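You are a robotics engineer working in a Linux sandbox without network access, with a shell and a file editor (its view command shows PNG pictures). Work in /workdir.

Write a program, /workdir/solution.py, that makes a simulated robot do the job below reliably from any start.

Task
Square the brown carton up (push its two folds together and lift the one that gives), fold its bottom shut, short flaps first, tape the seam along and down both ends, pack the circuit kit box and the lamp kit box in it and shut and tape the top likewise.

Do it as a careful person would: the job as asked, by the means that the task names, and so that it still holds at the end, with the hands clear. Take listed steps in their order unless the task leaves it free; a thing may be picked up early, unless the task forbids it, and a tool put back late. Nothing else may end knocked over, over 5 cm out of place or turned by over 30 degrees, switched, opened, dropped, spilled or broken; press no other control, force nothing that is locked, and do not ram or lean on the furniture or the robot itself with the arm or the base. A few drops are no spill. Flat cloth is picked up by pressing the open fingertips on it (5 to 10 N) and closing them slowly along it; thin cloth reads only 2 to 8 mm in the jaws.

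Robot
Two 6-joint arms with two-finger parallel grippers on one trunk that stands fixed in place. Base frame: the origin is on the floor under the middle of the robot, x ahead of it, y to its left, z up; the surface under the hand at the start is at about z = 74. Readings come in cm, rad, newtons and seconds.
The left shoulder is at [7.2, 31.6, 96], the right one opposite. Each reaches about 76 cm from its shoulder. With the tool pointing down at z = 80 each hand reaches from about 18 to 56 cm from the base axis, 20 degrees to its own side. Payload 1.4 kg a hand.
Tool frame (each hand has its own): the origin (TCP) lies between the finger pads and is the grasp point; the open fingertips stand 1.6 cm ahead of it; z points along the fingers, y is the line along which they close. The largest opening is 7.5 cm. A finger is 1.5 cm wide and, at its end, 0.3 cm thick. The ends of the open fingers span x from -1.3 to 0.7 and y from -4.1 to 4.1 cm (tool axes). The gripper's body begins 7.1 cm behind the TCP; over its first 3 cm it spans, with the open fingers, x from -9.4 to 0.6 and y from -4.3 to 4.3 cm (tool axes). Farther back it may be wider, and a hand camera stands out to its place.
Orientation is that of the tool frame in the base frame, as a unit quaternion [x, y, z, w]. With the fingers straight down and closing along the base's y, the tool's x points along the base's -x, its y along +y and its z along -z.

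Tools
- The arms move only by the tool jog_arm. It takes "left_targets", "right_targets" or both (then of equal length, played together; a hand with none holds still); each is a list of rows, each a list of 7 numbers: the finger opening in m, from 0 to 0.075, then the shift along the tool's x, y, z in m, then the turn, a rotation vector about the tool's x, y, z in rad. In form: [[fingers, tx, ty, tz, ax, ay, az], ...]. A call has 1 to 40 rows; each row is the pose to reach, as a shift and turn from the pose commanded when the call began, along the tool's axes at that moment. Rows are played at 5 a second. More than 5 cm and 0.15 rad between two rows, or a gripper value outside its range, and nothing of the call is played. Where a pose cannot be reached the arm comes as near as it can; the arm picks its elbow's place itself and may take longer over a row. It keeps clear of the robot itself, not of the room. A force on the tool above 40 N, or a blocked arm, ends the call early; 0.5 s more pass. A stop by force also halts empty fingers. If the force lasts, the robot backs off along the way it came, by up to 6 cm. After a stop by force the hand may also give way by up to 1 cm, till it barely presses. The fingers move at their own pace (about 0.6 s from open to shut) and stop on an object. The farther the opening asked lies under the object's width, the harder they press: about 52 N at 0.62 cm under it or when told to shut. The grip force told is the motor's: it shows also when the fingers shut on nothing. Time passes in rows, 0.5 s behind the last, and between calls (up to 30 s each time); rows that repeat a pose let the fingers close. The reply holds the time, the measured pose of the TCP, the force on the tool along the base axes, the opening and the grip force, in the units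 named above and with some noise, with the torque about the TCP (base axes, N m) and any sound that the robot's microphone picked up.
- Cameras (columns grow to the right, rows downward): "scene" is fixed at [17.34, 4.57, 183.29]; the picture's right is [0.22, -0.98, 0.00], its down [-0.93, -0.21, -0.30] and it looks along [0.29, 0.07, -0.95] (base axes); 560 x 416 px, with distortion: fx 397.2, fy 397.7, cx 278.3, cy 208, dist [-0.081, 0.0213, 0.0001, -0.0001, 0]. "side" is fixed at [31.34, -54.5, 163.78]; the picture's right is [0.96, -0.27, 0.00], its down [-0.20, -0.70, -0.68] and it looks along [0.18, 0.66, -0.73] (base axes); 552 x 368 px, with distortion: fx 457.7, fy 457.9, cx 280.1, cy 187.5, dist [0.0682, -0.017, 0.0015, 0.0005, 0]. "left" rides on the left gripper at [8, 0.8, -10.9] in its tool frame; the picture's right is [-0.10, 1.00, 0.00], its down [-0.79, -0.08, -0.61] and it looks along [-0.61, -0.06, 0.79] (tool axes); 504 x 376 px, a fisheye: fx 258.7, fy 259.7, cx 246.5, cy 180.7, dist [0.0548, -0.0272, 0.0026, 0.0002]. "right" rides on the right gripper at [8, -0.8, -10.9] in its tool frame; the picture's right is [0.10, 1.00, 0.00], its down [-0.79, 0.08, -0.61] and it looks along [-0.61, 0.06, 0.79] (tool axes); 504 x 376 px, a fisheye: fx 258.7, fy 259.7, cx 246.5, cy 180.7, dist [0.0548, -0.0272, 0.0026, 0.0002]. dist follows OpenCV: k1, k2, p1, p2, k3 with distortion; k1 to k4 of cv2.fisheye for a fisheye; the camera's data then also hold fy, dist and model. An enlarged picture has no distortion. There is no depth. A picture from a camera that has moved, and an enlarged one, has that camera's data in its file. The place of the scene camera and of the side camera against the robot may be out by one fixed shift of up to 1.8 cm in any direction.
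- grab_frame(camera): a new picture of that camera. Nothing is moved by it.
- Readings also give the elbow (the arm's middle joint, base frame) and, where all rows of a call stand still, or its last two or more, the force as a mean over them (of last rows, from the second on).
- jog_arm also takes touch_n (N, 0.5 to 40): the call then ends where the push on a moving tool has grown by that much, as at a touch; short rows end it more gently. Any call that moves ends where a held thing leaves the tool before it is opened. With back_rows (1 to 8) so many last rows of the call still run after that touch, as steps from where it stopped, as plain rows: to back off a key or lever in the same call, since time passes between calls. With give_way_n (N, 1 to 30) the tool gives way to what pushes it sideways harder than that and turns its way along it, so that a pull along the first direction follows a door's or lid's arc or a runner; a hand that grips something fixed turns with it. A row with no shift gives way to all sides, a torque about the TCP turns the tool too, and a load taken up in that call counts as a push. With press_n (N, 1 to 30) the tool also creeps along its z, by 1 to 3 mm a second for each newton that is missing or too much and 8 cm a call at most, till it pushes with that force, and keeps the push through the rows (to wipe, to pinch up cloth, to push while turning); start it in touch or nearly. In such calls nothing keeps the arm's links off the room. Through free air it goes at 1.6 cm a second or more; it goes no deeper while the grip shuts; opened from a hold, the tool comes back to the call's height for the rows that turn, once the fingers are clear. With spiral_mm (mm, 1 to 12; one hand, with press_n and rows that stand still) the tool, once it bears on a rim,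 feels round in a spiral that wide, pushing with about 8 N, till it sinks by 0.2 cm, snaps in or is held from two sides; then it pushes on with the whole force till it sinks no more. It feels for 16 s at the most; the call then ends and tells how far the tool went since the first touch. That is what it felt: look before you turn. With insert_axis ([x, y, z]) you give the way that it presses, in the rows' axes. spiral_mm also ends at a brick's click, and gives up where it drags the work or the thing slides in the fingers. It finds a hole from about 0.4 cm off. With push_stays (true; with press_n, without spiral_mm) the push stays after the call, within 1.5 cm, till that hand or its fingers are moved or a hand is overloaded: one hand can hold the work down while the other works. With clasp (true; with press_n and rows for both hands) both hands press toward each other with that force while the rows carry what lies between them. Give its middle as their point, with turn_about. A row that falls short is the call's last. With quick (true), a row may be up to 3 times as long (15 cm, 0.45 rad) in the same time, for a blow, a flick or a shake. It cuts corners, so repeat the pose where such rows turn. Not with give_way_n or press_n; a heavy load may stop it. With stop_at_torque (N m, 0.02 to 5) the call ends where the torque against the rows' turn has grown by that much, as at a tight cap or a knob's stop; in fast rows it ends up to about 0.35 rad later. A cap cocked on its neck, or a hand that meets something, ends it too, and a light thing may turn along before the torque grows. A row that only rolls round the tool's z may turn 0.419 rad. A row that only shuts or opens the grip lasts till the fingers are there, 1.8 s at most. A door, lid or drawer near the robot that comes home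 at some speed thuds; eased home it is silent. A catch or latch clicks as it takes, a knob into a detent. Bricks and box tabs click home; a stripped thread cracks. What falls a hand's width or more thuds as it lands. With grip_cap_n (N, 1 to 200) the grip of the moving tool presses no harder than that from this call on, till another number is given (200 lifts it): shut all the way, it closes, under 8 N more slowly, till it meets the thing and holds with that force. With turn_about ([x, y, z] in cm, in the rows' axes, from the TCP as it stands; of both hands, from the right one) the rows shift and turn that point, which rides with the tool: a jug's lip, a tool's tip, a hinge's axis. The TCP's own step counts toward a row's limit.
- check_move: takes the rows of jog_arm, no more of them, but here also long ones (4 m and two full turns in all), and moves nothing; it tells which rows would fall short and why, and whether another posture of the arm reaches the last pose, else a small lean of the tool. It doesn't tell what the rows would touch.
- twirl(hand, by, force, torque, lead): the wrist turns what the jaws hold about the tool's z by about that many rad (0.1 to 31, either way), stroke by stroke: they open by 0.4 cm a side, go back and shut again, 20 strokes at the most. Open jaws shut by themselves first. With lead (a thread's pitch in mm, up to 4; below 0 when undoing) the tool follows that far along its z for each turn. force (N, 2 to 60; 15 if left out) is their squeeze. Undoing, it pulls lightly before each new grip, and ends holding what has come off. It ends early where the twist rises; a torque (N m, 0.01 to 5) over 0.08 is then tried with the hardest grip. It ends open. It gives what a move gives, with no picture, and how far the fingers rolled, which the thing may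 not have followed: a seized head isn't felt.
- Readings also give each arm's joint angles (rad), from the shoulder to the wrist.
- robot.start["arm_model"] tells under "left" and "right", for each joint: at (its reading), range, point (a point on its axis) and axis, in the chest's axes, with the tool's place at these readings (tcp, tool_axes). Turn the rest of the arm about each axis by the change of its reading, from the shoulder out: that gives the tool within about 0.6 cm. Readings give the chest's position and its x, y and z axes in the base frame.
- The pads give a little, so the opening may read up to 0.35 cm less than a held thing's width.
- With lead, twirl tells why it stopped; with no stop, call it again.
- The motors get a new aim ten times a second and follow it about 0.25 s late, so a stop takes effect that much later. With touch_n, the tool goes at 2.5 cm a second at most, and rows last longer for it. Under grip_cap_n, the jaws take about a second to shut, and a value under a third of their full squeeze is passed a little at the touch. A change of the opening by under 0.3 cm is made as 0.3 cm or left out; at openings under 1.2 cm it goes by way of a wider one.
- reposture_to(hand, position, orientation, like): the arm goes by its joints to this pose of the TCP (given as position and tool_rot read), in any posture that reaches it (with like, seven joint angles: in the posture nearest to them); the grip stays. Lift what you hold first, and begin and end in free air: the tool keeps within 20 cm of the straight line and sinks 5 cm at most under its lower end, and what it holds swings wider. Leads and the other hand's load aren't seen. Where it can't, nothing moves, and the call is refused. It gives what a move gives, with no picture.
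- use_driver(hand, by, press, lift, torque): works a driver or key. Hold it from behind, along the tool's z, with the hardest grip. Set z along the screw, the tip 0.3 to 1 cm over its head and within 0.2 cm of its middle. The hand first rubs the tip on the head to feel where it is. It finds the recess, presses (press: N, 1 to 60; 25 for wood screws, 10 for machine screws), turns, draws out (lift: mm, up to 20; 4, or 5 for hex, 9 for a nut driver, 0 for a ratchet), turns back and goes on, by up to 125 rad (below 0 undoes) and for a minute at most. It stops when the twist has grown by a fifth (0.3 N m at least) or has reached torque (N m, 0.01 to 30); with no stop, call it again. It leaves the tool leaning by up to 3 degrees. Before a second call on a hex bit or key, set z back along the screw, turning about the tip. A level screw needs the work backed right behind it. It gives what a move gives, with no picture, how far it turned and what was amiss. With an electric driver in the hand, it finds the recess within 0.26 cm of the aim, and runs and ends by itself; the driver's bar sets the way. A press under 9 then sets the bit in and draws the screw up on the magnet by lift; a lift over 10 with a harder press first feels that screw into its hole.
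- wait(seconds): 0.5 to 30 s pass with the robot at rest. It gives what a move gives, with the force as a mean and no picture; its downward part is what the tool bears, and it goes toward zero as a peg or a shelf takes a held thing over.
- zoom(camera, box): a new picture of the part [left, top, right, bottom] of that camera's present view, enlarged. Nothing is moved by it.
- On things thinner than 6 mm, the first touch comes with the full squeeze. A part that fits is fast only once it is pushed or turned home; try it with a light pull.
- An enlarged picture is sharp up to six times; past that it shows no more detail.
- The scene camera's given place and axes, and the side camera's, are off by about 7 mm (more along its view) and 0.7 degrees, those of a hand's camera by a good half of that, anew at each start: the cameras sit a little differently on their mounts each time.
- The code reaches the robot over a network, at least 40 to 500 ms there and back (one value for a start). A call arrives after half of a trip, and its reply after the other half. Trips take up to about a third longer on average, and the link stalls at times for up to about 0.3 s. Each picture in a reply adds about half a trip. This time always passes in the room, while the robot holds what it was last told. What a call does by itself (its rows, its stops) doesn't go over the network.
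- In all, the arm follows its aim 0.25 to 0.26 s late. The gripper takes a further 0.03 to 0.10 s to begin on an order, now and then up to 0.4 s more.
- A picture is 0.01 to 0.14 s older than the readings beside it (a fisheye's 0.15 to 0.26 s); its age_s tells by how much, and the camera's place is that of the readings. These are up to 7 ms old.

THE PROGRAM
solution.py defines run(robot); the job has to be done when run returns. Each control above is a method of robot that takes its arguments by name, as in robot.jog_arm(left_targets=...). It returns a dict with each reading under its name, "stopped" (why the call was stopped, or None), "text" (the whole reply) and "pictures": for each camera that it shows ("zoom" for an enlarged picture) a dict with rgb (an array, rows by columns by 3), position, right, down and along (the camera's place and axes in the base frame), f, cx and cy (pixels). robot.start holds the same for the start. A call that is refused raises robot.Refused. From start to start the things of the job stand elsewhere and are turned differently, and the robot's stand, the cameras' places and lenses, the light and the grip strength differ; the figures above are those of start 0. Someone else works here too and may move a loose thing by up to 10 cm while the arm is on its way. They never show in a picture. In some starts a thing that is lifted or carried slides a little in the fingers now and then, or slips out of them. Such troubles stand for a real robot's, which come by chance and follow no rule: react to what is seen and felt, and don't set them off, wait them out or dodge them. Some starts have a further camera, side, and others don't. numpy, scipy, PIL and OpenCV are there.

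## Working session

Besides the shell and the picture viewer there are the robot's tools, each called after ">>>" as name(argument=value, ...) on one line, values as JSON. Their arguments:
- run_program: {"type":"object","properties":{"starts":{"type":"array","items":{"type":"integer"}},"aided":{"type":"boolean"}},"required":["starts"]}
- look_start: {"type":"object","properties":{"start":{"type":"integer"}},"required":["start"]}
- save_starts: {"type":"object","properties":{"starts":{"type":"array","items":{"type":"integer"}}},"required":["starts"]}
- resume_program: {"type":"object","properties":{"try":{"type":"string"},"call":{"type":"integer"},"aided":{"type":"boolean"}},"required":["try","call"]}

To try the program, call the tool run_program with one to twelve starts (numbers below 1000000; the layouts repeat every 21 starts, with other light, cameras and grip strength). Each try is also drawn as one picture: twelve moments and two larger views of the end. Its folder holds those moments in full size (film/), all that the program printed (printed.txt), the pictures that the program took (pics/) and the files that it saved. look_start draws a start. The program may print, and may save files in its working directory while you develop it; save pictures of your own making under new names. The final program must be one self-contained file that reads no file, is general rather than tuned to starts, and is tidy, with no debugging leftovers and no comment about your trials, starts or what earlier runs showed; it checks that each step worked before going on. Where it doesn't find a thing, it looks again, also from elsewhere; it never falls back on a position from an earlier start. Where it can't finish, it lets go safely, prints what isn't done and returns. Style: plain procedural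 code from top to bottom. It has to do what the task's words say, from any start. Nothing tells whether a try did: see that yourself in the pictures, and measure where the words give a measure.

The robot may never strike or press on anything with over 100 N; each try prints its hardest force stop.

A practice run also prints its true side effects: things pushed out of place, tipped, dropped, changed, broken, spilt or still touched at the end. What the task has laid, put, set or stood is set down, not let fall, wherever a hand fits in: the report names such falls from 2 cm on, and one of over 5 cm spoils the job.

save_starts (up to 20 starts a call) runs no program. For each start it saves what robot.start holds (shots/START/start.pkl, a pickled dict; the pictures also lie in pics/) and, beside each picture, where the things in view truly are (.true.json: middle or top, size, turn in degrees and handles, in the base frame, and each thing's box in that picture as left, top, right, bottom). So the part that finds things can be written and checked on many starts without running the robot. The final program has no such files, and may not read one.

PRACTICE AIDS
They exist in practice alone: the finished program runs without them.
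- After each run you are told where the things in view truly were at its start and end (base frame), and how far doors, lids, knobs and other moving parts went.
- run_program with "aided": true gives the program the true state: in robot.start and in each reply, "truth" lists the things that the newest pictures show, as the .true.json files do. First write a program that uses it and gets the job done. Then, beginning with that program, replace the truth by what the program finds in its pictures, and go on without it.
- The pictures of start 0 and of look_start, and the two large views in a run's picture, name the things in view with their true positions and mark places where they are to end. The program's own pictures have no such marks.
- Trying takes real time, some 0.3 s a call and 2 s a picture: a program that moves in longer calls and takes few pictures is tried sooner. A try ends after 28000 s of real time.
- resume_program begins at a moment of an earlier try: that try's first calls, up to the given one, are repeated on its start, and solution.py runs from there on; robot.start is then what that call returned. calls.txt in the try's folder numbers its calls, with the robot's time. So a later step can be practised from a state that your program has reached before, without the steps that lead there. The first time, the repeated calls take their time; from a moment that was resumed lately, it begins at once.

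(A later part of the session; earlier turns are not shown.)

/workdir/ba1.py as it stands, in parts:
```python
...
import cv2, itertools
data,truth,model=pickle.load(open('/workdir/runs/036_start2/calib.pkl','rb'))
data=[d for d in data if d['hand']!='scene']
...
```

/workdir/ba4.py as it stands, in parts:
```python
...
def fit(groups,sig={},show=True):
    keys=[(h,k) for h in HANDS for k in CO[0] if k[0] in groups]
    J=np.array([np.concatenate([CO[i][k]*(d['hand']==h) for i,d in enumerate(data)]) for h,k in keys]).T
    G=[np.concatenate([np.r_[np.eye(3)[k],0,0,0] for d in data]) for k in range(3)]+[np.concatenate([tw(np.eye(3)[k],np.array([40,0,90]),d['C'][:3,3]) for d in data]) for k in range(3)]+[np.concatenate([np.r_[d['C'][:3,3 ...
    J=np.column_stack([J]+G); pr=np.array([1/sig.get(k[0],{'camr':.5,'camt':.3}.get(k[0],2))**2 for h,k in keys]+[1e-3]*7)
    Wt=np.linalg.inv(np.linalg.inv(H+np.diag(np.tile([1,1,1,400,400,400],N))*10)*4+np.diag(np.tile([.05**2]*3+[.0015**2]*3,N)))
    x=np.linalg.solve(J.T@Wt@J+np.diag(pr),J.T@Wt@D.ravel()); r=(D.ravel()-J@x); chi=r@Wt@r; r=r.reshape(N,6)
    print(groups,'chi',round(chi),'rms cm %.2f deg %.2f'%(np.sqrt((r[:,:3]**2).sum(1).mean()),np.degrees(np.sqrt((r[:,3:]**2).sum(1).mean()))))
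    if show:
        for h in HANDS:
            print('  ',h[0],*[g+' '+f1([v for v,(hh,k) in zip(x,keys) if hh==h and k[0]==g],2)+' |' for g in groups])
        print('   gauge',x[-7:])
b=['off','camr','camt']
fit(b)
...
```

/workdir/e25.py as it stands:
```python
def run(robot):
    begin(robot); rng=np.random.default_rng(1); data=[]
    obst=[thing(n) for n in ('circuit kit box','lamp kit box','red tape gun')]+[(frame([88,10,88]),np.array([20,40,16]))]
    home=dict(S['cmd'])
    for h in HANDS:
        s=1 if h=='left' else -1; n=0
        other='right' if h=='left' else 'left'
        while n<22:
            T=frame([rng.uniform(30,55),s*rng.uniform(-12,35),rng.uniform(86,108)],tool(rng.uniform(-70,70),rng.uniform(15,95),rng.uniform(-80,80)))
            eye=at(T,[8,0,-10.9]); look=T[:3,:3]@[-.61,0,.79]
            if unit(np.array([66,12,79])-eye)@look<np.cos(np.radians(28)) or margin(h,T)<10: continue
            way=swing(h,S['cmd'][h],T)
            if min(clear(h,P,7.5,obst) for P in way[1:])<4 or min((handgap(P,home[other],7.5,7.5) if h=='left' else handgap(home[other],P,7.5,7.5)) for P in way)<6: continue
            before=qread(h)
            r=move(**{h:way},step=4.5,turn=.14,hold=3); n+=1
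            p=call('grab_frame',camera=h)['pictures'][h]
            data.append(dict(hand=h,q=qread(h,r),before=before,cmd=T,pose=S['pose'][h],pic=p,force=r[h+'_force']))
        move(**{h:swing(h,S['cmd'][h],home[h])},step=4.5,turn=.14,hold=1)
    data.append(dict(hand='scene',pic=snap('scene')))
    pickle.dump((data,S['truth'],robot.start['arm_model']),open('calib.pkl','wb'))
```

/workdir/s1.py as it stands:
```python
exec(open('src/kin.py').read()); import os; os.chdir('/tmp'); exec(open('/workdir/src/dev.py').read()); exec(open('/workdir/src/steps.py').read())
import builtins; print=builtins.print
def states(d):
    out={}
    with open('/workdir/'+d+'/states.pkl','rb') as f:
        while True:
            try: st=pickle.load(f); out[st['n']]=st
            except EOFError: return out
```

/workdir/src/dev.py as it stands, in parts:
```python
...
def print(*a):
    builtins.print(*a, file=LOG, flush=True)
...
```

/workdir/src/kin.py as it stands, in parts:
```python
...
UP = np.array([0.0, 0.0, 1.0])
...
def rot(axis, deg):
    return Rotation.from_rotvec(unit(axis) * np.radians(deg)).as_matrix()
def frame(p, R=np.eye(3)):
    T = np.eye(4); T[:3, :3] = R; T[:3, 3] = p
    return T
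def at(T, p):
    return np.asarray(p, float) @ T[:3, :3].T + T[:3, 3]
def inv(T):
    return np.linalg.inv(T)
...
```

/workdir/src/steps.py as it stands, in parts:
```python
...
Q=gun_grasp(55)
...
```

View /workdir/v/a.jpg

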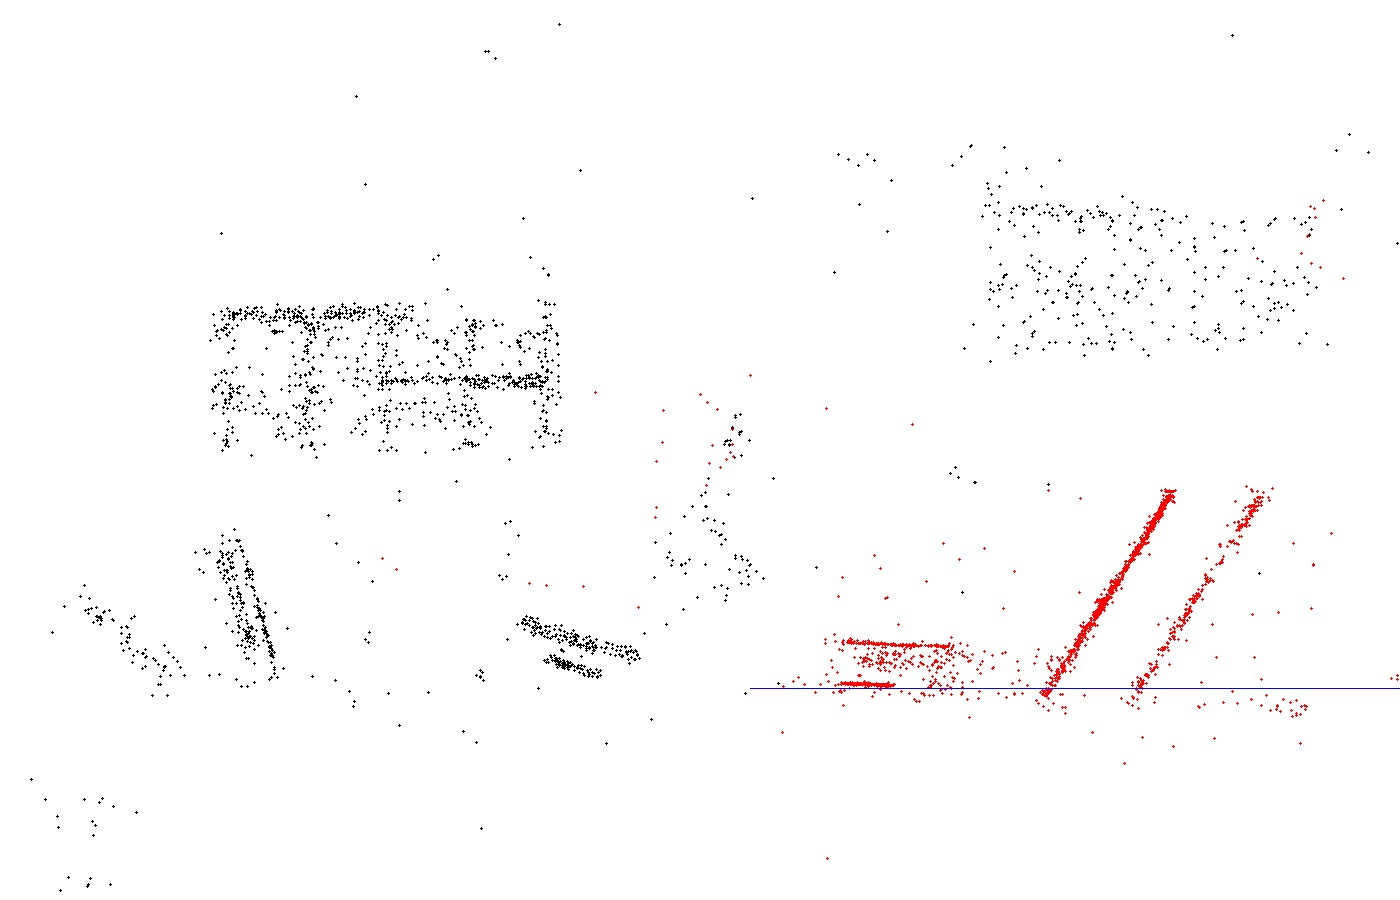

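```bash
cd /workdir
cat > ba5.py <<'P'
src=open('/workdir/ba4.py').read().split("b=['off'")[0].replace("        print('   gauge',x[-7:])","        print('   gauge',x[-7:])\n    return x,keys")
exec(src)
_,truth,_=pickle.load(open('/workdir/runs/036_start2/calib.pkl','rb'))
for groups,sig in ((['off','camr','camt','flex','btilt','bshift','lash'],{'btilt':.3}),(['off','camr','camt','flex','bshift','lash'],{}),(['off','camr','camt','flex','bshift','lash','gain'],{'gain':.5}),(['off','camr','camt','flex','btilt','bshift','lash','len'],{'btilt':.3,'len':.5})):
    x,keys=fit(groups,sig); g=x[-7:]; o=np.array([40,0,90])
    Y=o+(X-g[:3]-o)@Rotation.from_rotvec(np.radians(g[3:6])).as_matrix()/(1+g[6]/100)
    for n in ('circuit kit box','lamp kit box'):
        t=truth[n]; Q=at(inv(frame(t['centre'],rot(UP,t['yaw']))),Y); k=(abs(Q[:,0])<9)&(abs(Q[:,1])<4)&(abs(Q[:,2])<4.5); Q=Q[k]
        top=Q[(Q[:,2]>2.5)&(abs(Q[:,1])<1.5)]; side=Q[(abs(Q[:,2])<2)&(abs(Q[:,1])>1.5)&(abs(Q[:,0])<7)]; end=Q[(abs(Q[:,2])<2)&(abs(Q[:,0])>7.2)]
        print(n,t['size'],'top',np.median(top[:,2]).round(2),'side',[np.median(side[side[:,1]*s>0,1]).round(2) for s in (-1,1)],'end',[np.median(end[end[:,0]*s>0,0]).round(2) for s in (-1,1)])
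    k=(abs(Y[:,0]-44.3)<4)&(abs(Y[:,1]+9.8)<9)&(abs(Y[:,2]-75)<2); print('carton print',np.median(Y[k],0))
P
python3 ba5.py 2>/dev/null
```

```text
['off', 'camr', 'camt', 'flex', 'btilt', 'bshift', 'lash'] chi 150 rms cm 0.10 deg 0.14
   l off -1.56,-0.23,-1.01,-4.36,1.24,-2.18 | camr -0.45,0.00,-0.30 | camt -0.11,0.22,-0.00 | flex 0.00,0.04,0.03,0.34,0.05,2.92 | btilt -0.12,0.51 | bshift -0.53,2.07,0.75 | lash -0.10,-0.06,-0.02,-0.01,-0.15,-0.07 |
   r off -1.19,0.43,-0.27,-2.32,0.63,3.18 | camr -0.14,-0.07,0.20 | camt -0.14,0.04,-0.43 | flex 0.00,0.04,0.04,0.25,0.33,2.48 | btilt 0.04,-0.51 | bshift 0.53,-2.07,-0.75 | lash -0.12,-0.04,-0.01,-0.04,-0.12,-0.06 |
   gauge [-1.    0.73 -0.32 -0.17  1.78  1.16  0.05]
circuit kit box [16.0, 4.8, 6.5] top 2.95 side [np.float64(-3.48), np.float64(nan)] end [np.float64(nan), np.float64(7.93)]
lamp kit box [16.0, 4.8, 6.5] top 2.98 side [np.float64(nan), np.float64(3.18)] end [np.float64(-8.45), np.float64(nan)]
carton print [ 45.57 -10.52  74.93]
['off', 'camr', 'camt', 'flex', 'bshift', 'lash'] chi 215 rms cm 0.11 deg 0.18
   l off -1.52,-0.02,-0.80,-4.44,1.22,-2.18 | camr -0.45,0.07,-0.32 | camt -0.12,0.22,0.03 | flex 0.00,0.05,0.02,0.42,0.56,3.00 | bshift -0.51,2.03,1.32 | lash -0.11,-0.07,-0.01,-0.01,-0.18,-0.06 |
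   r off -1.17,0.19,-0.35,-2.23,0.66,3.15 | camr -0.11,-0.20,0.20 | camt -0.11,0.03,-0.47 | flex 0.00,0.03,0.02,0.19,-0.24,5.34 | bshift 0.51,-2.03,-1.32 | lash -0.13,-0.01,-0.01,-0.03,-0.14,-0.08 |
   gauge [-0.99  0.68 -0.32 -0.38  1.77  1.12  0.05]
circuit kit box [16.0, 4.8, 6.5] top 3.06 side [np.float64(-3.39), np.float64(nan)] end [np.float64(nan), np.float64(7.95)]
lamp kit box [16.0, 4.8, 6.5] top 3.14 side [np.float64(nan), np.float64(3.08)] end [np.float64(-8.49), np.float64(nan)]
carton print [ 45.57 -10.41  74.89]
['off', 'camr', 'camt', 'flex', 'bshift', 'lash', 'gain'] chi 192 rms cm 0.10 deg 0.16
   l off -1.68,-0.05,-0.38,-4.07,1.27,-2.20 | camr -0.43,0.05,-0.31 | camt -0.16,0.22,-0.01 | flex 0.00,0.07,0.01,0.24,0.50,1.69 | bshift -0.56,1.73,1.30 | lash -0.09,-0.07,-0.01,-0.01,-0.17,-0.05 | gain -0.24,-0.37,-0.25,-0.29,-0.11,-0.03 |
   r off -1.26,0.13,0.27,-2.07,0.65,3.13 | camr -0.11,-0.20,0.20 | camt -0.16,0.03,-0.47 | flex 0.00,-0.01,0.05,0.08,-0.37,3.21 | bshift 0.56,-1.73,-1.30 | lash -0.13,-0.01,-0.00,-0.02,-0.14,-0.04 | gain 0.06,0.12,-0.24,-0.23,-0.04,-0.09 |
   gauge [-0.96  0.74 -0.42 -0.4   1.83  1.16  0.35]
circuit kit box [16.0, 4.8, 6.5] top 3.22 side [np.float64(-3.51), np.float64(nan)] end [np.float64(nan), np.float64(7.88)]
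lamp kit box [16.0, 4.8, 6.5] top 3.31 side [np.float64(nan), np.float64(2.88)] end [np.float64(-8.32), np.float64(nan)]
carton print [ 45.57 -10.31  75.04]
['off', 'camr', 'camt', 'flex', 'btilt', 'bshift', 'lash', 'len'] chi 139 rms cm 0.09 deg 0.14
   l off -1.50,-0.26,-1.02,-4.29,1.22,-2.22 | camr -0.45,0.00,-0.30 | camt -0.10,0.21,-0.00 | flex 0.00,0.04,0.02,0.34,0.07,2.81 | btilt -0.11,0.48 | bshift -0.50,2.14,0.87 | lash -0.10,-0.05,-0.01,-0.01,-0.15,-0.07 | len 0.05,-0.04,0.05,0.02,-0.04,-0.30,-0.01,-0.04,-0.10,-0.14,-0.04,0.12,-0.00,0.31,0.12 |
   r off -1.10,0.04,-0.03,-2.19,0.63,3.17 | camr -0.14,-0.09,0.21 | camt -0.13,0.01,-0.36 | flex 0.00,0.05,0.02,0.26,0.27,2.63 | btilt 0.00,-0.48 | bshift 0.50,-2.14,-0.87 | lash -0.12,-0.04,-0.02,-0.05,-0.12,-0.06 | len 0.48,-0.07,-0.05,0.00,-0.07,0.06,0.06,-0.07,-0.05,0.08,-0.07,0.23,-0.20,0.08,0.23 |
   gauge [-1.05  0.68 -0.36 -0.17  1.8   1.06 -0.01]
circuit kit box [16.0, 4.8, 6.5] top 2.99 side [np.float64(-3.42), np.float64(nan)] end [np.float64(nan), np.float64(7.87)]
lamp kit box [16.0, 4.8, 6.5] top 3.03 side [np.float64(nan), np.float64(3.11)] end [np.float64(-8.5), np.float64(nan)]
carton print [ 45.65 -10.49  74.96]
```

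```bash
cd /workdir && cat >> ba5.py <<'P'
import cv2
x,keys=fit(['off','camr','camt','flex','btilt','bshift','lash'],{'btilt':.3},False); g=x[-7:]
Y=o+(X-g[:3]-o)@Rotation.from_rotvec(np.radians(g[3:6])).as_matrix()/(1+g[6]/100)
im=np.full((700,1000,3),255,np.uint8); px=lambda p:(int(500-(p[1]-39)*25),int(350-(p[0]-48)*25))
cnt=np.array([len(t) for t in tr])
for p,c in zip(Y,cnt): cv2.circle(im,px(p),1+(c>5),(0,0,255) if p[2]>79.8 else (0,0,0),-1)
for n in ('circuit kit box','lamp kit box'):
    t=truth[n]; F=frame(t['centre'],rot(UP,t['yaw'])); cv2.polylines(im,[np.array([px(at(F,[a*8,b*2.4,0])) for a,b in ((1,1),(1,-1),(-1,-1),(-1,1))])],True,(255,0,0))
cv2.imwrite('/workdir/v/a.jpg',im)
P
python3 ba5.py >/dev/null 2>&1
```

```text
(no output)
```

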